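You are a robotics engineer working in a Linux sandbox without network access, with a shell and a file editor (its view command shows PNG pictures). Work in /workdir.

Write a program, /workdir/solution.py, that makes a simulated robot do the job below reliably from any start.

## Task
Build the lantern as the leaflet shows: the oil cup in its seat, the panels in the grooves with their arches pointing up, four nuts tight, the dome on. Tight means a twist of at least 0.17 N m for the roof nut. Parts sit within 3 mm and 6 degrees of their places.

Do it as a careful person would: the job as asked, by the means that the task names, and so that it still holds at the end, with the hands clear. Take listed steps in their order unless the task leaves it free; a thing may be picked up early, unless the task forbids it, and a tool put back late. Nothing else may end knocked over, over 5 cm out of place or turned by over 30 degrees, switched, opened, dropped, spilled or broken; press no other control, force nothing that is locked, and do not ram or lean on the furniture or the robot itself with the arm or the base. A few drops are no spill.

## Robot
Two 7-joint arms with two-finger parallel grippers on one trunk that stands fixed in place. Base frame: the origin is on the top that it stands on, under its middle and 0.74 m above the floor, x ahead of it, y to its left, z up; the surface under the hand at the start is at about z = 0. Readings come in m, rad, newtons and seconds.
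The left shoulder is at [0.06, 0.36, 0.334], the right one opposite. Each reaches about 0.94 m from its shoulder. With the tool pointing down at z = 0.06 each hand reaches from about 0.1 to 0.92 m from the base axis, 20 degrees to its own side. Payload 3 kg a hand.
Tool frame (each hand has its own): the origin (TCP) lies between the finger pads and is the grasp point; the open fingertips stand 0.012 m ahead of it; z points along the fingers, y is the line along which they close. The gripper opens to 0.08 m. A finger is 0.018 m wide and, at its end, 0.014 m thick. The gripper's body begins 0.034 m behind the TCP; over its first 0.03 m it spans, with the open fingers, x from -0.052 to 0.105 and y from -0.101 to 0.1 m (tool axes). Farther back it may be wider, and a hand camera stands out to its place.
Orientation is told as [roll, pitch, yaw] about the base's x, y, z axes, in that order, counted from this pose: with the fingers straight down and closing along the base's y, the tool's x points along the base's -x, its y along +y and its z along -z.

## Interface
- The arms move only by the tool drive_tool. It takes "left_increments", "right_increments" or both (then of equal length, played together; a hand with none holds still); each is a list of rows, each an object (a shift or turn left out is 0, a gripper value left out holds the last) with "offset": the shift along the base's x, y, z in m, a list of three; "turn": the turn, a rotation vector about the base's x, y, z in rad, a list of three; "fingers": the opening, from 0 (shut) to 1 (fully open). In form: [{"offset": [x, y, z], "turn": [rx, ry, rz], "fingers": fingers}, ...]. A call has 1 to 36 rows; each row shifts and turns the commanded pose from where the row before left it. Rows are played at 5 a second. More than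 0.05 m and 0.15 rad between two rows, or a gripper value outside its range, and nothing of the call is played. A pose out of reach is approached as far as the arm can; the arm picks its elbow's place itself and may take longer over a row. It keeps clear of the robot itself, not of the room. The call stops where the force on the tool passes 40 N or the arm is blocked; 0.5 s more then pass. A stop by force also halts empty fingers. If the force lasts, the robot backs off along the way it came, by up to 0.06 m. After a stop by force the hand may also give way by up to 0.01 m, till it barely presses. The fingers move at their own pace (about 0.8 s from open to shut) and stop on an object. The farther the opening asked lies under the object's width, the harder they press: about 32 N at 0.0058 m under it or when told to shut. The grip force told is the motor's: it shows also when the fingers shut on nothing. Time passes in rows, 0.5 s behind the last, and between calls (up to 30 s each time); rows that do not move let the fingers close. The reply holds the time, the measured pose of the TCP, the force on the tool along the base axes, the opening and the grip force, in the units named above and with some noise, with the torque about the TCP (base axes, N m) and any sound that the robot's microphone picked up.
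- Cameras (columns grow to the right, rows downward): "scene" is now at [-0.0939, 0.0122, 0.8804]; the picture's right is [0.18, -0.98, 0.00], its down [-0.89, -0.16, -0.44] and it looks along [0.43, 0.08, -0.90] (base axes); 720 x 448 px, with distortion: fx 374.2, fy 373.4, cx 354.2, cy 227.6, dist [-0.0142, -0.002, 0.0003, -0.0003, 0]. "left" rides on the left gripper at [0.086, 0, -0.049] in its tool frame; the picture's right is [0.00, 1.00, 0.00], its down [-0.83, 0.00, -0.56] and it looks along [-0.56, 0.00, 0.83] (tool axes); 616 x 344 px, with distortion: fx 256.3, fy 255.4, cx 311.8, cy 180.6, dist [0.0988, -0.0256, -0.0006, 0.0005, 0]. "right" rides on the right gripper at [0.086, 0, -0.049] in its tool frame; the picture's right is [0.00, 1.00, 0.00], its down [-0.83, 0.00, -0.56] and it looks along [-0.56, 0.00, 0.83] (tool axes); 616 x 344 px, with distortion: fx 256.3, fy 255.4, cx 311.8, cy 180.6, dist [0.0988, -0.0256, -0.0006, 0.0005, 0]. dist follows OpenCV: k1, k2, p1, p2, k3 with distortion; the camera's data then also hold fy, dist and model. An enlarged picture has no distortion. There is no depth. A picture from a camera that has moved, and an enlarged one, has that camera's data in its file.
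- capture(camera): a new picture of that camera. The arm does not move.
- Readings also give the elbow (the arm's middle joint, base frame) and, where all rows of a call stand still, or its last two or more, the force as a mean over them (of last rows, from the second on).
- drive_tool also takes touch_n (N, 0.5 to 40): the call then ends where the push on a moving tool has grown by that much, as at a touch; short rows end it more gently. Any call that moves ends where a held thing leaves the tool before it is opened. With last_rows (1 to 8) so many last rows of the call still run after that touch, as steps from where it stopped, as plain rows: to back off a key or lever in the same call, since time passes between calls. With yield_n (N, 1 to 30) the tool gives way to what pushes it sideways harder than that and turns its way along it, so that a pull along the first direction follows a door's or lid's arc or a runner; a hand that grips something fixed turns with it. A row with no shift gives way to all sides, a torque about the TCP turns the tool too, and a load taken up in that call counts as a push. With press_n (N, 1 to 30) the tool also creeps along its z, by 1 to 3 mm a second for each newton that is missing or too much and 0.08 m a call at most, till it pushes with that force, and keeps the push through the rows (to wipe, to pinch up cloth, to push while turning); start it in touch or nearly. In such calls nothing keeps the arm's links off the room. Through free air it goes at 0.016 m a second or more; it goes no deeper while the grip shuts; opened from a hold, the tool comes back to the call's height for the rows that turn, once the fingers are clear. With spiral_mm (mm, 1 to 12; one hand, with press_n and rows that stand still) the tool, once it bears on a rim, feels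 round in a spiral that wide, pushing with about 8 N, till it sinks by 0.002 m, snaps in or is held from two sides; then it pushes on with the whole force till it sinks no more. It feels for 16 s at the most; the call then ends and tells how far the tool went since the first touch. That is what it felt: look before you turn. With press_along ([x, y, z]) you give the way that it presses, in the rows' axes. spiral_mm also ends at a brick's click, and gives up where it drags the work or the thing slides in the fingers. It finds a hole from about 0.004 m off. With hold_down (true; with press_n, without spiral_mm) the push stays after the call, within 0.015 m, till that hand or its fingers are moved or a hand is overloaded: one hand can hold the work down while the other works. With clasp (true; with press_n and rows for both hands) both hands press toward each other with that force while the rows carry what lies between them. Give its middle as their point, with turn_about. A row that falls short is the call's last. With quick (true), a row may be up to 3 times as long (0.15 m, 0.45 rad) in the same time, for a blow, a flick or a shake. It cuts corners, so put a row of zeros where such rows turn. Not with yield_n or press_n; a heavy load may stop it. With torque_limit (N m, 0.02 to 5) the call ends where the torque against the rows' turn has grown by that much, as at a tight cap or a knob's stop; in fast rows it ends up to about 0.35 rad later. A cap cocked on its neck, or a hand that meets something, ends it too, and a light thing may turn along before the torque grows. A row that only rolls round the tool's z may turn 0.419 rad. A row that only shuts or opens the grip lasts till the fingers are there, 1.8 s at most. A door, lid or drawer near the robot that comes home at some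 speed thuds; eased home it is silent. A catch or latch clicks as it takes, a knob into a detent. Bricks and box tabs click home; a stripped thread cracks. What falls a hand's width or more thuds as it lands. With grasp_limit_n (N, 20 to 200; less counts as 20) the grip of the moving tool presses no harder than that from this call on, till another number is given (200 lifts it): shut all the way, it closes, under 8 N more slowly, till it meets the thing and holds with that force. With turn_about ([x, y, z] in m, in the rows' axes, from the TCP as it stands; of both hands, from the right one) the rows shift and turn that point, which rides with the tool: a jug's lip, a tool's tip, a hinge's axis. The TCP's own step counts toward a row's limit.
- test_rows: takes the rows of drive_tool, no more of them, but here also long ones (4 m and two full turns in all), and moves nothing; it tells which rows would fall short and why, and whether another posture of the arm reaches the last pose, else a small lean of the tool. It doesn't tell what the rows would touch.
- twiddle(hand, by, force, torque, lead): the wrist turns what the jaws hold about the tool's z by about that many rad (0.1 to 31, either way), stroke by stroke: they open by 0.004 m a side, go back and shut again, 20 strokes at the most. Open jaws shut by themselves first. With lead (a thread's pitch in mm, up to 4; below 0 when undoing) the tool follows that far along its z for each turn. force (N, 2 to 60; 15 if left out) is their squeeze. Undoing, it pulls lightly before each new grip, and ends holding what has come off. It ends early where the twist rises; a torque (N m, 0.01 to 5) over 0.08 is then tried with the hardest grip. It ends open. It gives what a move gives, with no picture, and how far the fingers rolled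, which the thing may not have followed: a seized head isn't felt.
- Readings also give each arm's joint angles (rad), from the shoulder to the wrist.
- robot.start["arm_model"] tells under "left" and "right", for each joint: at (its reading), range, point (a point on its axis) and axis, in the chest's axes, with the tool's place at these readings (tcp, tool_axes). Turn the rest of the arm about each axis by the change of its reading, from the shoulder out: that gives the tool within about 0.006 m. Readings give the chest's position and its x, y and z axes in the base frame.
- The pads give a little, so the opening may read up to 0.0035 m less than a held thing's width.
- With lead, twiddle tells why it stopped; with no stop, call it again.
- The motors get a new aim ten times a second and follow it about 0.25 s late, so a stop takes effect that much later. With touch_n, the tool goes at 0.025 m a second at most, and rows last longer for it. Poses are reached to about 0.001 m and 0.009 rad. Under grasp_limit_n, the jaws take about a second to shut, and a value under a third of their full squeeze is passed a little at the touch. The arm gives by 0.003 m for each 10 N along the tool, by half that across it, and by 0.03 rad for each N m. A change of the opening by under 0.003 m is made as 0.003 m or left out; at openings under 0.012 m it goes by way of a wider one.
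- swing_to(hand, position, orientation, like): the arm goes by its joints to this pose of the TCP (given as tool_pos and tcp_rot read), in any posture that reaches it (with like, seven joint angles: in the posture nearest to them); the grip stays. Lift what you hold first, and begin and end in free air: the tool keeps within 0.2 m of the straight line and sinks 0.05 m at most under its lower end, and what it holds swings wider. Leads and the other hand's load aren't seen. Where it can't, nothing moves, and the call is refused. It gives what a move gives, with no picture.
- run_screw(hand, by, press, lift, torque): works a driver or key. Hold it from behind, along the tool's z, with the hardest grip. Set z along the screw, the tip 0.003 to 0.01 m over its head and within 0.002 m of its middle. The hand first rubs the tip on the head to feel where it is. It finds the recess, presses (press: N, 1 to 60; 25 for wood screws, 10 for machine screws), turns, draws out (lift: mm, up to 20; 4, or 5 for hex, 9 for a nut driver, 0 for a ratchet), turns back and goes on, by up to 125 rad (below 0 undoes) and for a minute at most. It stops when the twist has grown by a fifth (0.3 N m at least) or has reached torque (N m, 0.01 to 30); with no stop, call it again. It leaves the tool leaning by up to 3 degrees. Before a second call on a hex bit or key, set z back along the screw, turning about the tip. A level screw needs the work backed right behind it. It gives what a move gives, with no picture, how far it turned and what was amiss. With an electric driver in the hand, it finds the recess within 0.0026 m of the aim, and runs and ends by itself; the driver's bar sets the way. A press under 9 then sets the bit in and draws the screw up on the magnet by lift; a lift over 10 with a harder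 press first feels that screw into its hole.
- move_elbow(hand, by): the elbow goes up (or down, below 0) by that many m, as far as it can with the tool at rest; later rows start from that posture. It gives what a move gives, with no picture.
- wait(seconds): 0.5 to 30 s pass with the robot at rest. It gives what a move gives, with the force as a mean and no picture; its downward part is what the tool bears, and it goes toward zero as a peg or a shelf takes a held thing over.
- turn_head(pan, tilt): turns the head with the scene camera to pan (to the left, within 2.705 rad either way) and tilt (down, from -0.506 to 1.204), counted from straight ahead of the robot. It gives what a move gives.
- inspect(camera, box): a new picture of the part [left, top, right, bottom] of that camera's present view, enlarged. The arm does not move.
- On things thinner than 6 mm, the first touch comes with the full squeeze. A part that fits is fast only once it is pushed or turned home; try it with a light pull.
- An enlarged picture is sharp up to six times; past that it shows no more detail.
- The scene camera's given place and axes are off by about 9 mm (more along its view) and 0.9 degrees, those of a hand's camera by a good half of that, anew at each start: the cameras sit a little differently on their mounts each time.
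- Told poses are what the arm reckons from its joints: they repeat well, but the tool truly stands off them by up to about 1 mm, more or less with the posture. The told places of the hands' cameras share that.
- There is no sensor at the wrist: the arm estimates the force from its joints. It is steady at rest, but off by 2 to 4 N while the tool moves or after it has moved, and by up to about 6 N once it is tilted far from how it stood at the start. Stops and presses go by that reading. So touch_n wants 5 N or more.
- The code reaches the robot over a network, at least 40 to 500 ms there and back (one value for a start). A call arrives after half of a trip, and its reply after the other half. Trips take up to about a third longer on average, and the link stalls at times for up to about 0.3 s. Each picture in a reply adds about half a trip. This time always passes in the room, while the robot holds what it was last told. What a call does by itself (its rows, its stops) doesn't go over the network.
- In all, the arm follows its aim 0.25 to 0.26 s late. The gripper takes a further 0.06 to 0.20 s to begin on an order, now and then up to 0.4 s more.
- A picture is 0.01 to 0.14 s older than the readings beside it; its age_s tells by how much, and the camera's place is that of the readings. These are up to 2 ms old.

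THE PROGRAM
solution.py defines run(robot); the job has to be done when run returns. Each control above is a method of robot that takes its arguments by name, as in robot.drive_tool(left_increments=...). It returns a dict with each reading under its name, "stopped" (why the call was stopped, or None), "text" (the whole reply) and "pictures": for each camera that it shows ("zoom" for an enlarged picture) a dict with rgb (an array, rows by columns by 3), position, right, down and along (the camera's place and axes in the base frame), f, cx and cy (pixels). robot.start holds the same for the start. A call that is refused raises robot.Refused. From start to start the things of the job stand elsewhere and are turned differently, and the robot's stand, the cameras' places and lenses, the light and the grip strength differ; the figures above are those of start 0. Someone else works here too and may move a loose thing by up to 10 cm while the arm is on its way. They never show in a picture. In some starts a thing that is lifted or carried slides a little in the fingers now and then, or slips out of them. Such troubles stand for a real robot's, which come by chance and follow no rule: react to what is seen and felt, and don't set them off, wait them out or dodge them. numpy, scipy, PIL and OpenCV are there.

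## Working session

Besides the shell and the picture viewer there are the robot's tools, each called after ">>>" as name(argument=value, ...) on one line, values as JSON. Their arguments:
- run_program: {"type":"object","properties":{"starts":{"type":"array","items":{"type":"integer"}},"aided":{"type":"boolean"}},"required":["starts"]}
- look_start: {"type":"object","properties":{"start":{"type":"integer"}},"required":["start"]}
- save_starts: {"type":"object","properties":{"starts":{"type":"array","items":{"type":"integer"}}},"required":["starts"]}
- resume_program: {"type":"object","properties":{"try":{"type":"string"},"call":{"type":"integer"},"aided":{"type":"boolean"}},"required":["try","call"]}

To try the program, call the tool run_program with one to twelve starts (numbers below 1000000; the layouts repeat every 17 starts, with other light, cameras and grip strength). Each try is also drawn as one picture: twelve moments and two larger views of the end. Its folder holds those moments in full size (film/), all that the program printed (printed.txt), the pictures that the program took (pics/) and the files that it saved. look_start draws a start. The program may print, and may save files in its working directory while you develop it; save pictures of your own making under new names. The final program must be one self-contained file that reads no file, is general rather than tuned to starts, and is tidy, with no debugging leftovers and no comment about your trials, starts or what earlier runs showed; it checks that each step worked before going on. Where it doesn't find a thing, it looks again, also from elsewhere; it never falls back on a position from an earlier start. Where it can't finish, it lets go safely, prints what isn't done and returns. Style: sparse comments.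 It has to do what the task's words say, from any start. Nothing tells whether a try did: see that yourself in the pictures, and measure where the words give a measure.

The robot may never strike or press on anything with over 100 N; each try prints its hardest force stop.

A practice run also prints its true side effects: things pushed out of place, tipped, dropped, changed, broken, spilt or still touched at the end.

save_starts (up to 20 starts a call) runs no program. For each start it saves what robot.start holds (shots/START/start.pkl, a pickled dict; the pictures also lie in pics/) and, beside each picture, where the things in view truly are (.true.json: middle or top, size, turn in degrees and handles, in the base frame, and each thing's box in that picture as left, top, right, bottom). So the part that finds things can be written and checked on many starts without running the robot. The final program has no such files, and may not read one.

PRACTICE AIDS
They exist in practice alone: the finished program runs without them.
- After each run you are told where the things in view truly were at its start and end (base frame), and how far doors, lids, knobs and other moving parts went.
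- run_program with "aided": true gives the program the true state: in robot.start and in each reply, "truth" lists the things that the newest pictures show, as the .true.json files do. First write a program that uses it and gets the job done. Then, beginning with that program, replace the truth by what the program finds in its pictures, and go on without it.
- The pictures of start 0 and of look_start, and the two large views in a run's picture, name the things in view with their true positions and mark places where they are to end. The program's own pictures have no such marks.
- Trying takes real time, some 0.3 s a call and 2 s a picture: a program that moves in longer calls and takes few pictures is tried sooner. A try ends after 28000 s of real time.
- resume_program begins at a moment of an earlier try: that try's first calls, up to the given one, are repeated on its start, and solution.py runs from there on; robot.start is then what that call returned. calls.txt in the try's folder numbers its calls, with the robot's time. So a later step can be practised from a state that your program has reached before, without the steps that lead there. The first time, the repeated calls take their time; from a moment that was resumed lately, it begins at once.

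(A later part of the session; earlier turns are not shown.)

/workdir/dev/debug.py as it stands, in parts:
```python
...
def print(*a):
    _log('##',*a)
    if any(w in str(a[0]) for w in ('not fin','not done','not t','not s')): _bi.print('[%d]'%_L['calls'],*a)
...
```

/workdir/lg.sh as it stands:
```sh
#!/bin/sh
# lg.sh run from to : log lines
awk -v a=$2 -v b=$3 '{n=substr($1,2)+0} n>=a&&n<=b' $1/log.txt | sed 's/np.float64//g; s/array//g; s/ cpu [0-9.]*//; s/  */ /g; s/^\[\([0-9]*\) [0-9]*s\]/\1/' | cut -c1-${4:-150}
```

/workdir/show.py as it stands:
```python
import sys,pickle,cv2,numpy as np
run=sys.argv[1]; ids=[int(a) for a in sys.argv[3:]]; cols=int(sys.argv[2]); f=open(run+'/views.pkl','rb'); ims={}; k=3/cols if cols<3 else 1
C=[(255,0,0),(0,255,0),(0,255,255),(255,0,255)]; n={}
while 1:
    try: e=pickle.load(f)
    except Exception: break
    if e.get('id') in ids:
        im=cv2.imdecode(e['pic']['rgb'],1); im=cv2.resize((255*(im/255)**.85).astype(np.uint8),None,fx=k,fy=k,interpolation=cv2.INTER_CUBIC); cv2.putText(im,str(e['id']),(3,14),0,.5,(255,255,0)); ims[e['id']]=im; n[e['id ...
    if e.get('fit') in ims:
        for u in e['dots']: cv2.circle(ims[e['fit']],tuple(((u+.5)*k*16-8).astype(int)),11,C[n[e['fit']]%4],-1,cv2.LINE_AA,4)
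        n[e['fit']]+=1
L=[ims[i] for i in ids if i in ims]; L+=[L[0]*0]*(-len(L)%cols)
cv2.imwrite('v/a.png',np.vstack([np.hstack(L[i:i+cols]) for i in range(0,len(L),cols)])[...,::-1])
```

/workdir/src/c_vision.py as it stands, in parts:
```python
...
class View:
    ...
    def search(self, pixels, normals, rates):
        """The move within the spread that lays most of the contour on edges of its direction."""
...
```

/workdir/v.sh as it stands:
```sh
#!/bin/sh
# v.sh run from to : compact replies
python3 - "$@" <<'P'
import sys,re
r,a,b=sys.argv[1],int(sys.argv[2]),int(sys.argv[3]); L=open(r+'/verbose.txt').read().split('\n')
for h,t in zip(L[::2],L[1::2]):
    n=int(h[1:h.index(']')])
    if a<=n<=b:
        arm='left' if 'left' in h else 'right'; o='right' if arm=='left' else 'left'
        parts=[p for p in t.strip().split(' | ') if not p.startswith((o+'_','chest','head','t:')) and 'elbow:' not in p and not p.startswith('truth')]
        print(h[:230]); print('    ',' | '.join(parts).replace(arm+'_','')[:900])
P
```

```bash
cd /workdir && ./lg.sh runs/053_start116 650 680 150 | grep -v "merit" | grep -v "fit v.* base" | tail -32; ./v.sh runs/053_start116 659 671 | cut -c1-330 | sed 's/| wrist_torque[^|]*//; s/| joint angles.*|//' | cut -c1-220
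```

```text
655 insert left nut 
656 fit v656 nut* 0.45 mv [ 0.2 -0. -2.2] [ 0. -0. 0.] err [-0.4 -1.4 -2. ] 0.0 tilt 0.1/0
656 fit v656 nut* 0.45 mv [ 0.3 -0. 0.6] [ 0. -0. 0.] err [-0.3 -1.4 -2.2] 0.0 tilt 0.1/0
656 fit v656 nut* 0.28 mv [ 0.3 -0.1 5.1] [ 0. -0. 0.] err [-0.3 -1.5 -5.7] 0.0 tilt 0.1/0
656 fit v656 nut* 0.15 mv [ 0.2 -0.1 4.4] [ 0. -0. 0.] err [ -0.4 -1.4 -14.4] 0.0 tilt 0.1/0
656 fit v656 nut* 0.52 mv [0.8 2.9 0. ] [ 0. -0. 0.] err [0.2 1.5 0.2] 0.0 tilt 0.1/0
659 fit v659 nut* 0.48 mv [ 0.1 0. -1.9] [-0. 0. -0.] err [ 1.7 -0.9 -4.7] 0.0 tilt 0.3/0
659 fit v659 nut* 0.50 mv [0.2 0.1 2.5] [-0. 0. -0.] err [ 1.9 -0.7 -3.4] 0.0 tilt 0.3/0
659 fit v659 nut* 0.29 mv [0.1 0. 3.7] [-0. 0. -0.] err [ 1.7 -0.8 -10.1] 0.0 tilt 0.3/0
659 fit v659 nut* 0.17 mv [ 0. -0. 2.1] [-0. 0. -0.] err [ 1.7 -0.9 -19.8] 0.0 tilt 0.3/0
659 fit v659 nut* 0.50 mv [-0.3 0.9 0. ] [-0. 0. -0.] err [ 1.3 -0. -2.8] 0.0 tilt 0.3/0
660 fit v660 nut* 0.46 mv [0.3 0.2 1.5] [-0. 0. -0.] err [ 2. -0.7 -3.2] 0.0 tilt 0.3/0
660 fit v660 roof 0.69 mv [ 0.1 -0. 0. ] [ 0. 0. -0.2] err [ 0.3 0.8 -0. ] -0.5 tilt 0.0/0
665 ## nut left [-0.6 0.7 6.2] [ 0.1 -2.7 4.9]
665 screw left nut 
671 STOP twiddle the jaws are shut, and hold nothing
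671 ## twiddle the jaws are shut, and hold nothing
671 release left nut base 
675 fit v675 nut 0.15 mv [-2.1 0.3 -0. ] [ 0. 0. -0.] err [-29.7 -23.8 4.7] 0.0 tilt 0.0/123
675 fit v675 nut 0.13 mv [ 0. -0. 1.9] [ 0. 0. -0.] err [-27.6 -24.1 13.6] 0.0 tilt 0.0/123
675 ## trouble: the nut is not seen in its place
675 recover nut
678 seek nut
[661] drive_tool {'left_increments': '1 rows sum [-1.26 -0.36 -4.14] [-0.32  0.07 -1.02] []', 'touch_n': 10} 
     tool_pos: [0.2632, -0.1529, 0.1441] | tcp_rot: [-0.004, -0.004, -1.007] | contact_force: [0.9, -1.7, -2.2] | opening: 0.0245 | grasp_force: 40.1  stops so far
[662] drive_tool {'left_increments': '1 rows sum [ 0.34  0.14 -2.84] [ 0.32 -0.07  0.01] []', 'touch_n': 10} 
     tool_pos: [0.2631, -0.153, 0.1419] | tcp_rot: [0.004, 0.002, -1.007] | contact_force: [-0.3, -1.7, -1.2] | opening: 0.0245 | grasp_force: 40.2  stops so far: 
[663] drive_tool {'left_increments': '1 rows sum [ 0.44  0.24 -3.64] [-0.22  0.13  0.01] []', 'touch_n': 10} 
     tool_pos: [0.2643, -0.1526, 0.1377] | tcp_rot: [0.004, 0.003, -1.007] | contact_force: [0.5, -2.3, -0.2] | opening: 0.0245 | grasp_force: 40.2  stops so far
[664] drive_tool {'left_increments': '4 rows sum [-0.76 -0.16 -6.44] [-0.27  0.1   0.01] []', 'touch_n': 6} 
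     tool_pos: [0.2634, -0.1522, 0.1336] | tcp_rot: [-0.003, -0.002, -1.007] | contact_force: [1.1, -0.7, 0.4] | opening: 0.0245 | grasp_force: 40.0  stops so fa
[665] drive_tool {'left_increments': '12 rows sum [0 0 0] [  0.     0.   -95.68] []', 'turn_about': [0.0, 0.001, -0.019], 'press_n': 5, 'press_along': [0, 0, -1]} 
     tool_pos: [0.2629, -0.1521, 0.1335] | tcp_rot: [0.004, 0.0, -2.677] | contact_force: [0.1, -2.7, 4.9] | opening: 0.0245 | grasp_force: 40.0  stops so far: 
[666] drive_tool {'left_increments': '1 rows sum [0 0 0] [0. 0. 0.] [0.3875]'} 
     tool_pos: [0.2629, -0.1518, 0.1335] | tcp_rot: [0.002, 0.0, -2.679] | contact_force: [0.8, -1.5, -1.2] | mean force: [0.64, -1.49, -1.03] | opening: 0.0315 | grasp_force: 0.1  left joints allow a turn about the tool
[667] drive_tool {'left_increments': '1 rows sum [ 0.74 -0.65 -6.  ] [0.1  0.05 0.11] []'} 
     tool_pos: [0.2631, -0.1522, 0.1248] | tcp_rot: [-0.011, 0.002, -2.679] | contact_force: [0.1, -2.3, -0.3] | opening: 0.0315 | grasp_force: 0.0  stops so fa
[668] drive_tool {'left_increments': '30 rows sum [0 0 0] [0. 0. 0.] [0.39, 0, 0.39, 0, 0.39, 0]'} 
     tool_pos: [0.2621, -0.1524, 0.1244] | tcp_rot: [-0.009, 0.002, -2.691] | contact_force: [-4.0, -3.1, 0.5] | opening: 0.0 | grasp_force: 31.3  stops so far:
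[669] drive_tool {'left_increments': '1 rows sum [0 0 0] [0. 0. 0.] [0.3875]'} 
     tool_pos: [0.2617, -0.1527, 0.1244] | tcp_rot: [-0.01, 0.0, -2.686] | contact_force: [-1.0, -2.0, -0.4] | mean force: [-0.65, -2.68, -0.2] | opening: 0.031 | grasp_force: 0.0  left joints allow a turn about the tool
[670] drive_tool {'left_increments': '13 rows sum [1.94 0.25 3.1 ] [-0.18 -0.62 96.2 ] []'} 
     tool_pos: [0.2652, -0.1525, 0.1271] | tcp_rot: [0.002, 0.0, -0.997] | contact_force: [0.4, -1.7, -1.4] | opening: 0.031 | grasp_force: 0.0  stops so far: 1
[671] twiddle {'hand': 'left', 'by': 1.67, 'lead': 1, 'torque': 0.19, 'force': 40} 
     tool_pos: [0.2652, -0.1525, 0.1271] | tcp_rot: [0.002, 0.0, -0.997] | contact_force: [0.5, -1.4, -1.4] | mean force: [0.41, -1.43, -1.47] | opening: 0.0 | grasp_force: 30.8  fingers ro
```

```bash
cd /workdir && python3 show.py runs/053_start116 2 656 659 660 597 && grep "nut\*" runs/053_start116/log.txt | awk '{print $1,$5}' | tr -d '[]' | awk '{if($1!=p)printf "\n%s:",$1; printf " %s",$2; p=$1}' | tr '\n' ';'
```

```text
;82: nut* nut* nut* nut* nut*;153: nut* nut* nut* nut* nut*;173: nut* nut* nut* nut* nut*;193: nut* nut* nut* nut* nut*;211: nut* nut* nut* nut* nut*;498: nut* nut* nut* nut* nut*;501: nut* nut* nut* nut* nut*;502: nut*;552: nut* nut* nut* nut* nut*;555: nut* nut* nut* nut* nut*;556: nut*;603: nut* nut* nut* nut* nut*;606: nut* nut* nut* nut* nut*;607: nut*;656: nut* nut* nut* nut* nut*;659: nut* nut* nut* nut* nut*;660: nut*;818: nut* nut* nut* nut* nut*;838: nut* nut* nut* nut* nut*;855: nut* nut* nut* nut* nut*;858: nut* nut* nut* nut* nut*;859: nut*
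```

View /workdir/v/a.png

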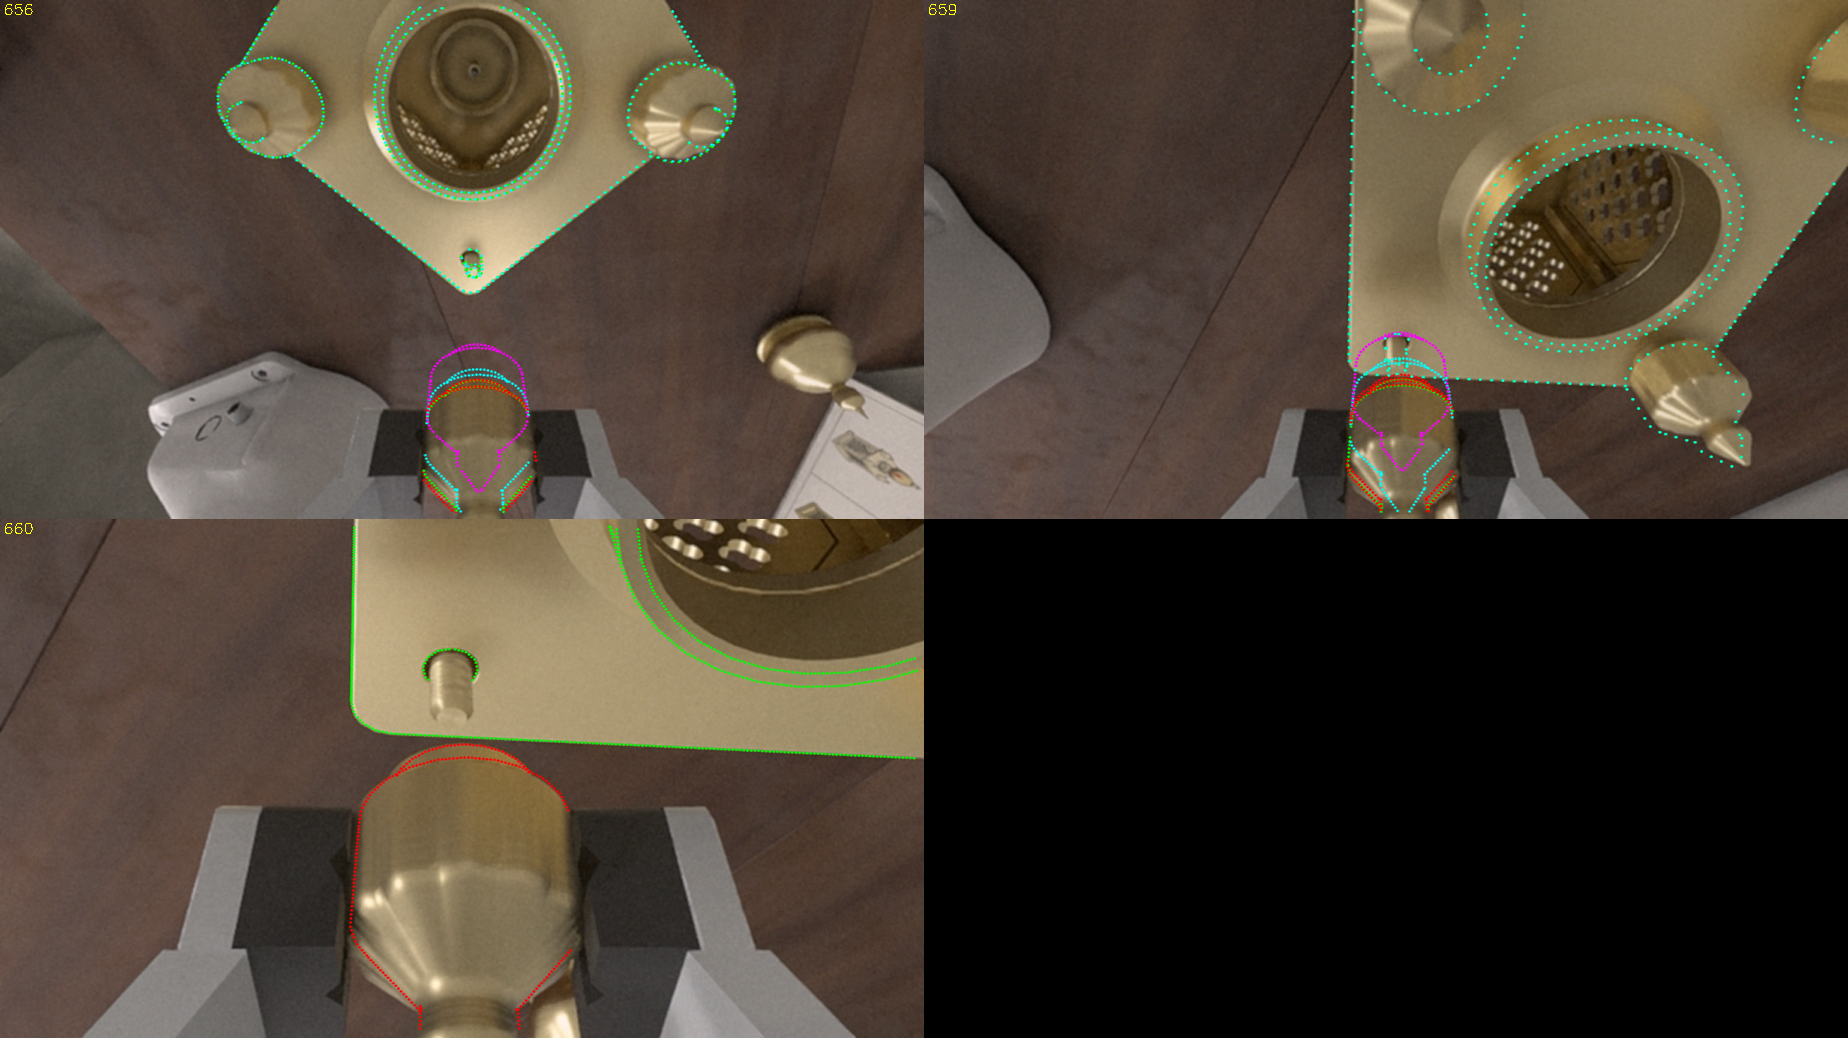

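```bash
cd /workdir && ./lg.sh runs/053_start116 640 655 150 | grep -v "fit v.* base" | tail -8; cat > /tmp/st.py <<'P'
import glob,re,numpy as np,collections
R=re.compile(r'\[(\d+)\]\s+fit v(\d+) (\S+) (\S+) mv \[(.*?)\]\s*\[(.*?)\] err \[(.*?)\]\s+(\S+) tilt (\S+)/(\S+)')
last=collections.defaultdict(list); posts=[]
for f in sorted(glob.glob('runs/04[1-9]*/log.txt')+glob.glob('runs/05*/log.txt')):
    prev={}; L=open(f).read().split('\n'); pp=None
    for l in L:
        m=R.search(l)
        if m:
            e=np.array(m[7].split(),float); k=m[3]; s=float(m[4])
            if k.endswith('*'): prev[k[:-1]]=(f[5:-8],m[2],s,e,float(m[9]),float(m[10]))
        m2=re.search(r'## (\w+) left',l)
        if m2 and m2[1] in prev: last[m2[1]].append(prev.pop(m2[1]))
for k,v in last.items():
    s=np.array([x[2] for x in v]); e=np.array([x[3] for x in v]); exy=np.hypot(e[:,0],e[:,1])
    print(k,len(v),'support pct',np.percentile(s,[1,5,25,50,75]).round(2),'xy pct',np.percentile(exy,[50,90,97,99]).round(1))
    for x in v:
        if np.hypot(*x[3][:2])>2 or abs(x[3][2])>3 or x[5]>2.5 and k!='nut' or x[5]>6 or k=='post' and x[2]<.7: print('   ',*x)
P
python3 /tmp/st.py
```

```text
642 choose ('nut', 1.79, 'left', ([ 0.84, 1.06, 0. , 1.04, -0. , 1.04, -0.73]), 'pinch 0 tilt 0')
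642 approach nut 
646 fit v646 nut 0.61 mv [ 1.6 -0.1 0. ] [0. 0. 0.] err [ 0.4 0.5 -0.3] 0.0 tilt 0.0/0
646 fit v646 nut 0.61 mv [ 1.6 -0.1 0. ] [0. 0. 0.] err [ 0.4 0.5 -0.3] 0.0 tilt 0.0/0
648 fit v648 nut 0.54 mv [ 0. -1.9 0. ] [0. 0. 0.] err [ 0.4 -1.4 -0.3] 0.0 tilt 0.0/0
648 fit v648 nut 0.54 mv [ 0. -1.9 0. ] [0. 0. 0.] err [ 0.4 -1.4 -0.3] 0.0 tilt 0.0/0
648 take nut 
655 insert left nut 
```

```bash
cd /workdir && grep -m3 "nut\*" runs/053_start116/log.txt; grep -m2 "left \[" runs/053_start116/log.txt; python3 show.py runs/053_start116 2 646 648
```

```text
[82 189s]   fit v82 nut* 0.51 mv [0.3 0.  0.3] [ 0. -0.  0.] err [ 0.5 -0.9  0.6] 0.0 tilt 93.0/93
[82 189s]   fit v82 nut* 0.51 mv [0.3 0.1 3.1] [ 0. -0.  0.] err [ 0.5 -0.8  0.5] 0.0 tilt 93.0/93
[82 189s]   fit v82 nut* 0.40 mv [ 0.4 -0.  -0.9] [ 0. -0.  0.] err [  0.6  -0.9 -11.5] 0.0 tilt 93.0/93
[238 511s] ## cup left [ 0.6 -0.5 -0.6] [ 0.5 -0.7  0.8]
[267 561s] ## post left [-0.2 -0.3 -0.3] [ 0.6 -1.6  2.4]
```

View /workdir/v/a.png

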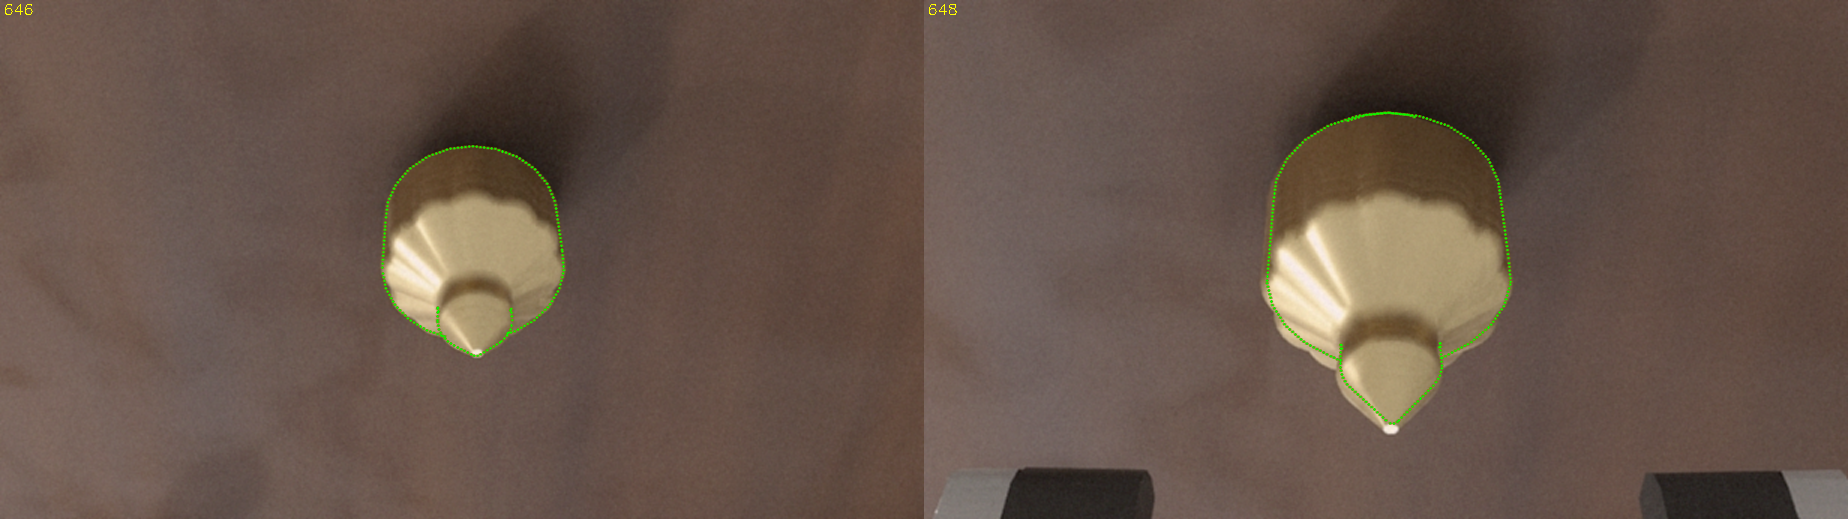

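```bash
cd /workdir && sed -i 's/\\\[(\\d+)\\\]\\s+fit/\\[(\\d+) \\d+s\\]\\s+fit/' /tmp/st.py && python3 /tmp/st.py | cut -c1-150 | head -70; head -24 runs/053_start116/log.txt | cut -c1-150; grep -n "'nut': Shape" -A3 src/b_shapes.py
```

```text
cup 48 support pct [0.53 0.59 0.7  0.74 0.79] xy pct [1.3 1.7 2.1 2.6]
    041_start68 225 0.51 [-2.7 -1.1 -1.4] 0.4 1.0
    041_start74 278 0.66 [ 1.9 -1.1 -0.7] 0.4 0.0
    052_start102 325 0.61 [0.9 0.9 0. ] 0.2 3.0
    053_start107 207 0.8 [ 1.6 -1.3 -0.9] 0.1 0.0
post 253 support pct [0.51 0.57 0.7  0.75 0.8 ] xy pct [1.  2.  2.5 3. ]
    041_start64 398 0.39 [ 0.1 -0.3 -6. ] 0.3 0.0
    041_start64 562 0.57 [ 1.4 -1.  -4.3] 1.2 7.0
    041_start64 597 0.55 [ 1.5 -0.7 -0.8] 0.1 0.0
    041_start68 323 0.61 [0.8 1.2 0.1] 0.4 1.0
    041_start69 276 0.72 [0.5 2.  0.5] 0.3 1.0
    041_start70 274 0.59 [ 0.8 -0.5  0.4] 0.5 1.0
    041_start72 228 0.65 [-1.3  1.  -0.6] 0.0 0.0
    041_start73 232 0.77 [ 0.4 -2.2  0.1] 0.4 1.0
    041_start73 255 0.81 [ 2.3 -0.1 -0.3] 0.4 1.0
    041_start74 316 0.72 [ 0.5 -0.5 16.3] 1.6 3.0
    041_start74 351 0.68 [-0.2 -0.1 -0.5] 0.2 0.0
    042_start64 343 0.63 [ 2.1  2.1 -0.3] 1.3 10.0
    042_start64 353 0.62 [ 1.1  2.5 -1.1] 1.6 11.0
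    042_start64 633 0.64 [ 0.3  0.2 -0.2] 0.3 0.0
    043_start64 456 0.69 [ 0.   0.2 -0.7] 0.7 0.0
    043_start64 533 0.66 [-1.1  0.3 -0.5] 0.1 0.0
    044_start75 337 0.69 [-0.2 -0.6 -0.7] 0.4 1.0
    044_start76 348 0.75 [1.5 2.1 0.8] 0.1 1.0
    044_start78 325 0.65 [ 1.7 -0.9 -0.5] 0.2 1.0
    044_start78 350 0.62 [ 0.3 -2.2 -0.3] 0.4 1.0
    044_start78 456 0.76 [ 0.4 -0.4 11.3] 0.5 2.0
    044_start78 466 0.75 [ 0.8 -0.8 11.3] 0.2 0.0
    044_start78 476 0.74 [ 0.4 -0.3 10.9] 1.3 1.0
    046_start79 340 0.69 [-1.8 -2.   0.5] 0.2 1.0
    046_start79 364 0.66 [ 1.1  1.4 -1.1] 0.3 0.0
    046_start79 388 0.73 [ 0.6 -0.3 11.7] 0.3 0.0
    046_start79 398 0.63 [ 1.1 -1.2  2.8] 0.2 1.0
    046_start79 408 0.46 [ 2.3 -0.7  1.8] 2.0 4.0
    046_start79 426 0.61 [-0.7  0.6 -0.1] 1.7 2.0
    046_start79 452 0.69 [ 1.1 -1.1 -1.2] 0.2 1.0
    046_start80 259 0.69 [-0.7  0.5 -0.2] 0.3 0.0
    046_start81 168 0.65 [ 1.6 -1.7  0.8] 0.2 1.0
    046_start81 194 0.64 [-0.7  0.3 -0.1] 0.4 0.0
    046_start81 221 0.65 [-1.1 -1.5  0. ] 0.1 1.0
    046_start82 275 0.58 [-0.2  0.6 -0.1] 0.4 0.0
    046_start82 301 0.5 [ 0.3  0.1 -0.6] 0.5 1.0
    046_start83 269 0.82 [ 0.9 -1.9  0.8] 0.1 0.0
    046_start85 206 0.74 [ 1.5 -1.6 -0.2] 0.5 1.0
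    046_start86 198 0.52 [ 1.2  1.8 -0.5] 0.4 0.0
    046_start89 230 0.65 [-0.6  0.4 -0.5] 0.4 1.0
    046_start89 281 0.81 [-2.   0.9  0.3] 0.2 1.0
    047_start92 261 0.65 [ 0.9 -0.6  0.4] 0.3 1.0
    047_start92 309 0.64 [-1.1  0.3 -0.3] 0.1 0.0
    047_start93 330 0.69 [-0.9 -0.4  0.5] 0.4 0.0
    047_start93 393 0.63 [-0.4 -0.8  0.3] 0.2 0.0
    047_start94 335 0.52 [0.9 0.5 0.2] 0.4 1.0
    047_start95 366 0.76 [ 0.1  0.5 -1.2] 1.5 3.0
    047_start95 384 0.76 [ 0.4  0.5 -1.1] 1.1 3.0
    047_start96 260 0.79 [-0.3  0.8 13.5] 0.5 0.0
    047_start96 270 0.78 [ 0.   1.2 11.1] 0.3 0.0
    047_start96 280 0.79 [-0.9  0.7  9.5] 0.7 0.0
    047_start96 297 0.78 [-1.   0.9  7.5] 0.2 1.0
    047_start96 307 0.77 [-0.7  1.1  6.8] 0.8 0.0
    047_start97 466 0.69 [ 0.6 -0.1 -0.7] 0.0 0.0
    047_start97 500 0.54 [2.1 0.6 1. ] 0.1 1.0
    047_start97 573 0.59 [ 0.9  0.1 -0.2] 0.2 0.0
    047_start97 665 0.54 [1.6 0.1 0.4] 0.2 1.0
    047_start97 690 0.62 [ 1.1 -1.5  0. ] 0.3 0.0
    047_start98 271 0.58 [ 1.1 -1.2 -0.1] 0.8 0.0
    047_start98 412 0.56 [-0.8 -2.4 -2.2] 0.2 0.0
    052_start102 352 0.74 [ 1.9  0.7 -0.2] 0.4 1.0
    052_start102 442 0.67 [ 1.2  0.4 -1. ] 0.2 0.0
    052_start103 195 0.63 [ 1.2  1.9 -0.4] 0.2 1.0
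    052_start104 415 0.68 [-0.3 -0.1 -0.6] 0.3 0.0
[5 7s] calibrate [ 85.1   -2.57 -46.22 -26.78 -26.73  86.82] cpu 0.3
[7 9s] calibrate [ 88.59   2.74 -61.29 -27.26 -26.72  86.99] cpu 0.2
[9 9s]   identify v9 panel rack 129.26 panel rack 129.17 base 0.00 base 0.00 at [ 0.54  0.05 -0.  ] 
[9 9s]   identify v9 roof 67.44 roof 67.37 base 53.99 base 53.92 at [ 0.48 -0.1   0.  ] err [ 1.  -4.5  0. ] -0.5 tilt 0.0/0
[9 9s]   identify v9 nut 20.71 nut 20.70 nut 14.42 at [ 0.66 -0.21  0.01] err [ 0.9 -5.4  0.3] 0.0 tilt 93.0/93
[10 9s]   identify v10 cup 73.60 nut 0.00 nut 0.00 nut 0.00 at [ 0.43 -0.28 -0.  ] err [-0.6 -3.9 -0. ] 0.0 tilt 0.0/0
[11 9s]   identify v11 nut 55.03 nut 54.98 nut 30.34 at [ 0.34 -0.27  0.01] err [-0.8 -4.5  0.3] 0.0 tilt 93.0/93
[11 9s]   identify v11 nut 51.33 nut 50.80 nut 0.00 at [ 0.33 -0.17  0.01] err [ 0.1 -3.6  0.3] 0.0 tilt 93.0/93
[15 9s]   identify v15 dome 82.50 nut 0.00 nut 0.00 nut 0.00 at [ 0.48 -0.36  0.  ] err [ 1.8 -1.   0. ] 0.0 tilt 0.0/0
[16 9s]   identify v16 nut 47.65 nut 47.65 nut 25.33 at [ 0.35 -0.52  0.01] err [ 1.5 -0.7  0.3] 0.0 tilt 93.0/93
[17 9s]   identify v17 
[19 9s]   identify v19 
[23 29s]   identify v23 post rack 112.09 post rack 90.06 at [0.16 0.11 0.  ] 
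[24 29s]   identify v24 base 110.01 base 109.91 at [ 0.18 -0.18  0.  ] err [-3.2 -0.9  0. ] 0.2 tilt 0.0/0
[26 35s] map_room (np.float64(0.745), np.float64(0.52), np.float64(-0.875), [(array([ 0.54, -0.43]), -5)]) cpu 0.0
[26 35s] choose ('post', 4.57, 'right', array([0.82, 0.48, 0.4 , 1.81, 0.6 , 1.49, 0.79]), 'pinch 0 tilt 55') cpu 0.7
[26 35s] choose ('post', 3.88, 'left', array([ 0.1 , -0.64,  0.62,  2.88,  0.83,  1.6 ,  0.38]), 'pinch 0 tilt 46') cpu 1.5
[26 35s] choose ('post', 2.96, 'left', array([ 0.59, -0.67,  0.68,  2.83,  0.39,  1.12, -0.47]), 'pinch 0 tilt 12') cpu 1.4
[26 35s] choose ('post', inf) cpu 0.8
[26 35s] choose ('post', 4.31, 'right', array([0.86, 0.48, 0.36, 1.8 , 0.62, 1.5 , 0.78]), 'pinch 0 tilt 55') cpu 0.8
[26 35s] choose ('post', 3.38, 'left', array([ 0.15, -0.62,  0.58,  2.88,  0.82,  1.58,  0.4 ]), 'pinch 0 tilt 46') cpu 1.3
[26 35s] choose ('post', 2.57, 'left', array([ 0.46, -0.75,  0.82,  2.82,  0.5 ,  1.17, -0.56]), 'pinch 0 tilt 12') cpu 1.5
[26 35s] choose ('post', 1.96, 'left', array([ 1.02, -0.37,  0.23,  2.7 ,  0.06,  1.02, -3.32]), 'pinch 0 tilt 12') cpu 1.4
[26 35s] choose ('panel', 0.71, 'left', array([ 0.64,  0.13, -0.01,  2.29,  0.  ,  0.72, -0.95]), 'pinch 0 tilt 0') cpu 1.4
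71:    'nut': Shape((circle(), [(0, 0), (8.6, 0), (8.6, 3), (12.3, 5), (12.2, 17), (4.7, 25), (4.7, 28),
72-                             (0.5, 34), (0, 34)], SAME), bulk=[(12.5, 12.5, 12.5, 0, 33.5)], rounded=True),
73-    'dome': Shape((circle(), [(0, 0), (23, 0), (23, 7), (27.3, 7), (27.3, 9), (25, 10.5), (27.9, 18), (28.6, 23),
74-                              (27.6, 28.5), (20.8, 40), (17.4, 44), (5, 52.5), (5, 54), (7.5, 57), (7.5, 66), (2, 70),
```

```bash
cd /workdir && python3 /tmp/st.py | cut -c1-150 | awk '/^[a-z]/{k=$1; print; next} k!="post" && k!="cup" && k!="panel"' | head -40; grep -c "twiddle the jaws are shut" runs/04[1-9]*/log.txt runs/05*/log.txt | grep -v ":0"
```

```text
cup 48 support pct [0.53 0.59 0.7  0.74 0.79] xy pct [1.3 1.7 2.1 2.6]
post 253 support pct [0.51 0.57 0.7  0.75 0.8 ] xy pct [1.  2.  2.5 3. ]
panel 233 support pct [0.48 0.51 0.72 0.77 0.84] xy pct [ 0.9  3.8 21.3 21.8]
roof 46 support pct [0.49 0.58 0.66 0.69 0.72] xy pct [0.8 1.3 1.5 1.6]
nut 180 support pct [0.43 0.47 0.52 0.57 0.6 ] xy pct [1.1 1.9 2.2 2.4]
    041_start71 528 0.51 [ 1.5  1.9 -0.2] 0.4 1.0
    041_start73 510 0.59 [ 1.  -1.9 -0.1] 0.3 0.0
    043_start64 829 0.61 [-1.9 -0.8 -0.2] 0.4 1.0
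    044_start75 648 0.57 [-2.2  0.  -0.1] 0.0 0.0
    046_start84 578 0.49 [-1.2  2.4  0.3] 0.4 0.0
    046_start86 511 0.54 [-1.4  1.6 -0.4] 0.1 0.0
    046_start88 413 0.54 [ 2.  -0.1  0.5] 0.4 0.0
    046_start89 627 0.55 [-1.2 -1.7 -0.4] 0.1 0.0
    052_start102 1127 0.54 [ 1.8 -1.   0.5] 0.1 0.0
    052_start106 728 0.66 [1.  1.9 0. ] 0.1 0.0
    052_start106 777 0.38 [ 2.3  0.2 -0.8] 0.1 0.0
    052_start99 777 0.58 [2.2 0.9 0.5] 0.3 1.0
    053_start116 660 0.46 [ 2.  -0.7 -3.2] 0.3 0.0
    053_start120 632 0.51 [-1.5  1.9 -0.3] 0.2 0.0
dome 43 support pct [0.53 0.61 0.66 0.7  0.72] xy pct [1.  1.4 2.  2.6]
    041_start74 812 0.62 [ 0.5  2.9 -0.1] 0.2 5.0
    053_start120 745 0.73 [-1.5  1.4 -0.7] 0.1 0.0
runs/045_start76/log.txt:6
runs/053_start116/log.txt:2
```

```bash
cd /workdir && python3 show.py runs/053_start113 3 304 337 339 347 350 351 358 366 393
```

```text
(no output)
```

View /workdir/v/a.png

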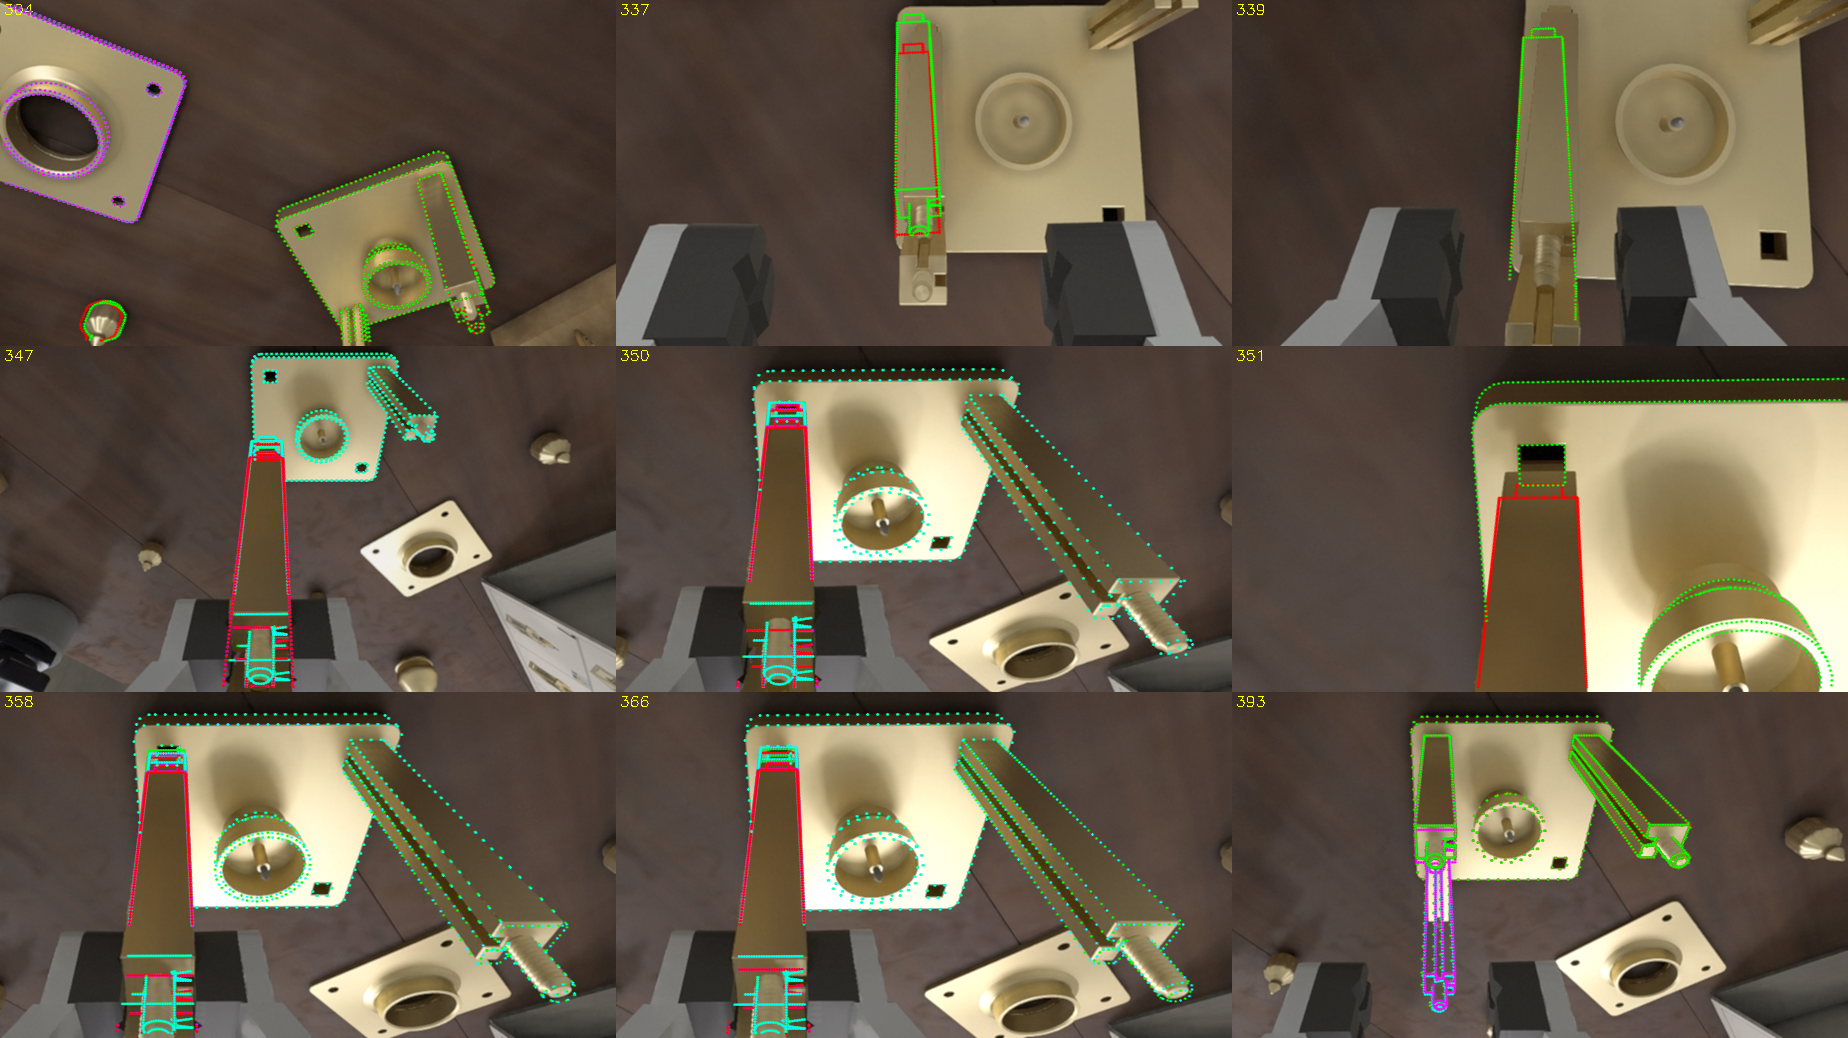

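```bash
cd /workdir && cat > /tmp/st2.py <<'P'
import glob,re,numpy as np,collections
R=re.compile(r'\[(\d+) \d+s\]\s+fit v(\d+) (\S+) (\S+) mv \[(.*?)\]\s*\[(.*?)\] err \[(.*?)\]\s+(\S+) tilt (\S+)/(\S+)')
ok=[];bad=[]
for f in sorted(glob.glob('runs/052*/log.txt')+glob.glob('runs/053*/log.txt')+glob.glob('runs/04[67]*/log.txt')):
    L=open(f).read().split('\n'); ctx=''
    rows=[]
    for l in L:
        m=R.search(l)
        if m:
            if m[3]=='post': rows.append((ctx,m[1],m[2],float(m[4]),np.array(m[7].split(),float),float(m[10])))
        elif re.search(r'\] (release|seek|insert|approach|take|straighten|check_panels)',l): ctx=l.split('] ')[1].split()[0]+' '+' '.join(l.split('] ')[1].split()[1:4])
    for r in rows:
        if r[0].startswith('release') and r[0].endswith('base') and 'post' not in r[0] or r[0].startswith('insert') and 'panel' in r[0]:
            (ok if abs(r[4][2])<2.5 and r[5]<2 else bad).append((f[5:-8],)+r)
for name in('release','insert'):
    s=np.array([r[4] for r in ok if r[1].startswith(name)]); print(name,len(s),np.percentile(s,[0,.3,1,3,10,50]).round(2))
    print([ (r[0][-6:],r[2],r[4]) for r in ok if r[1].startswith(name) and r[4]<.5][:30])
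    print('bad',[(r[0][-6:],r[2],r[4],r[6]) for r in bad if r[1].startswith(name) and r[6]>8][:30])
P
python3 /tmp/st2.py; sed -n '/    def contour/,/    def motion/p' src/c_vision.py
```

```text
release 1112 [0.   0.   0.34 0.55 0.63 0.73]
[('tart82', '361', 0.49), ('tart82', '361', 0.26), ('tart94', '856', 0.0), ('tart94', '856', 0.0), ('tart94', '856', 0.0), ('tart94', '856', 0.0), ('tart97', '867', 0.16), ('tart97', '867', 0.17), ('art102', '760', 0.0), ('art102', '760', 0.0), ('art102', '760', 0.0), ('art102', '760', 0.0), ('tart99', '504', 0.48), ('tart99', '504', 0.48), ('art116', '400', 0.32)]
bad [('tart97', '867', 0.27, 78.0), ('tart97', '867', 0.25, 78.0), ('art113', '455', 0.19, 90.0), ('art113', '455', 0.28, 90.0), ('art113', '483', 0.24, 90.0), ('art113', '483', 0.15, 90.0), ('art113', '510', 0.38, 90.0), ('art113', '510', 0.43, 90.0)]
insert 341 [0.41 0.46 0.47 0.5  0.55 0.7 ]
[('tart91', '860', 0.47), ('tart91', '908', 0.41), ('tart94', '632', 0.47), ('tart94', '642', 0.47), ('tart94', '677', 0.49), ('tart94', '692', 0.48), ('tart94', '712', 0.49), ('tart94', '737', 0.48), ('tart94', '747', 0.46), ('tart94', '847', 0.48)]
bad [('tart97', '858', 0.13, 78.0), ('art113', '501', 0.43, 90.0), ('art113', '528', 0.23, 90.0)]
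    def contour(self, things, others=(), count=500):
        """Points on the visible edges of the things, and the edges' directions."""
        ends = []
        for thing in things:
            pose, edges = thing.pose, thing.shape.edges
            sight = apply(inv(pose), self.pose[:3, 3]) - edges[:, 0]
            front = np.einsum('ekd,ed->ek', edges[:, 2:], sight) > 0
            ends.append(apply(pose, edges[np.where(thing.shape.sharp, front.any(1), front.sum(1) == 1), :2]))
        points, ways = self.dots(np.vstack(ends), 4 * count)
        seen = np.flatnonzero(~self.hidden(points, list(things) + list(others)))
        seen = seen[::len(seen) // count + 1]
        return points[seen], ways[seen]

    def dots(self, ends, count):
        lengths = norm(np.diff(self.project(ends), axis=1)[:, 0], axis=1).clip(1e-6, 2000)
        index, part = spread_over(lengths, int(lengths.sum() / 2.5))
        start, end = ends[index].swapaxes(0, 1)
        points = start + part[:, None] * (end - start)
        keep = np.flatnonzero(self.shows(self.project(points)))
        keep = keep[::len(keep) // count + 1]
        return points[keep], unit(end - start)[keep]

    def motion(self, points, ways, axes, spread):
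```

```bash
cd /workdir && cat dev/lib.py | cut -c1-260; sed -n '/    def motion/,/    def align/p' src/c_vision.py; grep -n "pickle.dump\|def _load" -A1 dev/debug.py | cut -c1-330; ls dev
```

```text
import glob,pickle,sys,time
for f in sorted(glob.glob('/workdir/src/*.py')): exec(compile(open(f).read(),f,'exec'))
np.set_printoptions(precision=2,suppress=True,linewidth=170)
def paint(v,P,k=2,col=(255,0,0),im=None,gamma=.75):
    if im is None: im=cv2.resize((255*(v.rgb/255)**gamma).astype(np.uint8),None,fx=k,fy=k,interpolation=cv2.INTER_CUBIC)
    for u in v.project(P):
        if np.all(np.abs(u)<5000): cv2.circle(im,tuple(((u+.5)*k*16-8).astype(int)),12,col,-1,cv2.LINE_AA,4)
    return im
def sheet(ims,cols,f='/workdir/v/a.png'):
    h=max(i.shape[0] for i in ims); w=max(i.shape[1] for i in ims)
    ims=[np.pad(i,((0,h-i.shape[0]),(0,w-i.shape[1]),(0,0))) for i in ims]; ims+=[ims[0]*0]*(-len(ims)%cols)
    cv2.imwrite(f,np.vstack([np.hstack(ims[i:i+cols]) for i in range(0,len(ims),cols)])[...,::-1])
def six(M): return np.r_[M[:3,3],Rotation.from_matrix(M[:3,:3]).as_rotvec()]
def M6(x): return shift(*x[:3])@spin(*x[3:])
def tool_of(pic): 
    T=np.eye(4); T[:3,3],T[:3,:3]=pic['pose']; return T
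KIND={'lantern base':'base','oil cup':'cup','lantern roof':'roof','lantern dome':'dome','roof nut':'nut','grooved post':'post','pierced panel':'panel','post rack':'post rack','panel rack':'panel rack'}
def true_things(truth):
    out=[]; by={}
    for t in truth: by.setdefault(t['name'],[]).append(t)
    for n,L in by.items():
        k=KIND.get(n)
        if k in('post','panel'):
            if len(L)==4: out.append(Thing(k+' rack',shift(*np.mean([t['centre'] for t in L],0)[:2])@spin(z=L[0]['yaw']*DEG)))
        elif k and 'rack' not in k:
            for t in L:
                T=shift(*t['centre'][:2])@spin(z=t['yaw']*DEG)
                out.append(Thing(k,T@shift(-.0167,0,.0132)@spin(y=93*DEG) if k=='nut' else T))
    return out
def all_truth(V):
    out=[]
    for pic in V.values():
        for t in pic['truth']:
            if not any(u['name']==t['name'] and norm(np.subtract(u['centre'],t['centre']))<.01 for u in out): out.append(t)
    return out
def finger_mount(pic):
    T=tool_of(pic); mount=SAME
    for it in range(3):
        v=View(pic,mount); P,W=v.dots(apply(T,np.vstack([PAD_EDGES,PAD_EDGES*[1,-1,1]])),500)
        mv,sup=v.align(P,W,frame(T[:3,3],v.pose[:3,:3].T),np.array([.01,.01,.018,.03,.03,.03])/(1+it)); mount=mount@inv(v.pose)@inv(mv)@v.pose
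    return mount
def wood_of(v):
    g=np.stack(np.meshgrid(np.arange(.2,.5,.005),np.arange(-.4,.45,.005),0),-1).reshape(-1,3); u=v.project(g); u=u[v.shows(u)].astype(int)
    return np.median(v.tints()[u[:,1],u[:,0]],0)
def load_views(run):
    f=open(run+'/views.pkl','rb'); V={}
    while 1:
        try: e=pickle.load(f)
        except Exception: break
        if 'id' in e: V[e['id']]=e
    return V
def view_of(e):
    p=dict(e['pic']); p['rgb']=cv2.imdecode(p['rgb'],1); v=View(p,frame(p['position'],[p[a] for a in('right','down','along')])@e['mount']); v.wood=e['wood']
    v.fingers=[Thing('finger', e['tool'] @ side @ shift(y=e['opening'] / 2)) for side in turns(2)]; return v
    def motion(self, points, ways, axes, spread):
        """Pixels, edge normals and how the pixels move with each of the six freedoms."""
        pixels, local = self.project(points), apply(inv(axes), points)
        moves = [np.tile(axis, (len(points), 1)) for axis in np.eye(3)] + [np.cross(axis, local) for axis in np.eye(3)]
        rates = [(self.project(points + 1e-5 * move @ axes[:3, :3].T) - pixels) * 1e5 for move in moves]
        normals = unit(self.project(points + 1e-5 * ways) - pixels) @ [[0, -1], [1, 0]]
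        return pixels, normals, np.stack(rates, 2) * spread

    def search(self, pixels, normals, rates):
        """The move within the spread that lays most of the contour on edges of its direction."""
        pixels, normals, rates = (part[::len(pixels) // 200 + 1] for part in (pixels, normals, rates))
        twice = np.c_[normals[:, 0] ** 2 - normals[:, 1] ** 2, 2 * normals.prod(1)].astype(np.float32)
        span = np.sqrt(np.mean(np.einsum('nd,ndk->nk', normals, rates) ** 2, 0)) + 1e-9
        moves = np.vstack([np.zeros(6), RANDOM.uniform(-1, 1, (2500, 6))])
        for sigma in (6, 3, 1.5, 1):
            if sigma > 1 and sigma > span.max() / 4:
                continue
            for _ in range(2):
                spots = (pixels + (moves @ rates.reshape(-1, 6).T).reshape(len(moves), -1, 2)).astype(np.float32)
                score = np.einsum('mnd,nd->m', cv2.remap(self.grain(sigma), spots, None, cv2.INTER_LINEAR), twice)
                best = moves[np.argsort(-score * (1 - 0.02 * np.sum(moves ** 2, 1)))[:40]]
                jitter = RANDOM.normal(size=(800, 6)) * np.minimum(0.7 * sigma / span, 0.3)
                moves = np.vstack([best, np.clip(np.tile(best, (20, 1)) + jitter, -1, 1)])
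        return moves[0]

    def snap(self, pixels, normals, window):
        """Distance along each normal to the picture's edge, and that edge's weight."""
        steps = np.arange(-window - 1, window + 1.1, 0.5)
        line = pixels[:, None] + steps[:, None] * normals[:, None]
        side = (normals @ [[0, 1], [-1, 0]])[:, None]
        values = sum(cv2.remap(self.image, (line + k * side).astype(np.float32), None, cv2.INTER_LINEAR,
                               borderMode=cv2.BORDER_REPLICATE) for k in (-1.5, 0, 1.5)) / 3
        slope = np.sqrt(np.mean((values[:, 2:] - values[:, :-2]) ** 2, 2))
        before, here, after = slope[:, :-2], slope[:, 1:-1], slope[:, 2:]
        peaks = here * ((here >= before) & (here >= after))
        at = np.arange(len(pixels)), np.argmax(peaks * np.exp(-(steps[2:-2] / window) ** 2), 1)
        fine = (before - after)[at] / np.minimum((before + after - 2 * here)[at], -1e-6)
        return steps[2:-2][at[1]] + 0.25 * np.clip(fine, -1, 1), peaks[at] ** 2 / (peaks[at] ** 2 + 0.02)

    def align(self, points, ways, axes, spread, search=True):
86:def _load(robot,d,calls):
87-    st=dict(robot.start); st['arm_model']=d['model']; st['pictures']={n:dict(l,rgb=np.zeros(l['rgb'])) for n,l in zip(('left','right'),d['lens'])}
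b1.py
bench.py
c1.py
c2.py
core0.py
d1.py
d2.py
debug.py
e1.py
e2.py
e3.py
e4.py
e5.py
e6.py
e7.py
ed.py
f1.py
f2.py
faults.py
fix2.npy
g1.py
g2.py
k1.py
k2.py
kin.py
layouts.pkl
lean.py
lib.py
m1.py
m1b.py
m2.py
map.py
marks_ds.py
n1.py
n2.py
n3.py
o1.py
off.py
p1.py
p2.py
pads.npy
q1.py
q2.py
q3.py
q4.py
q5.py
q6.py
r1.py
r2.py
roofgrips.py
s1.py
s2.py
s3.py
s4.py
s5.py
s6.py
slides.py
st.py
sv.py
tr.py
vis0.py
x1.py
x1a.py
x1b.py
x1c.py
x1rows.pkl
x2.py
x3.py
x4.py
x5.py
z1.py
```

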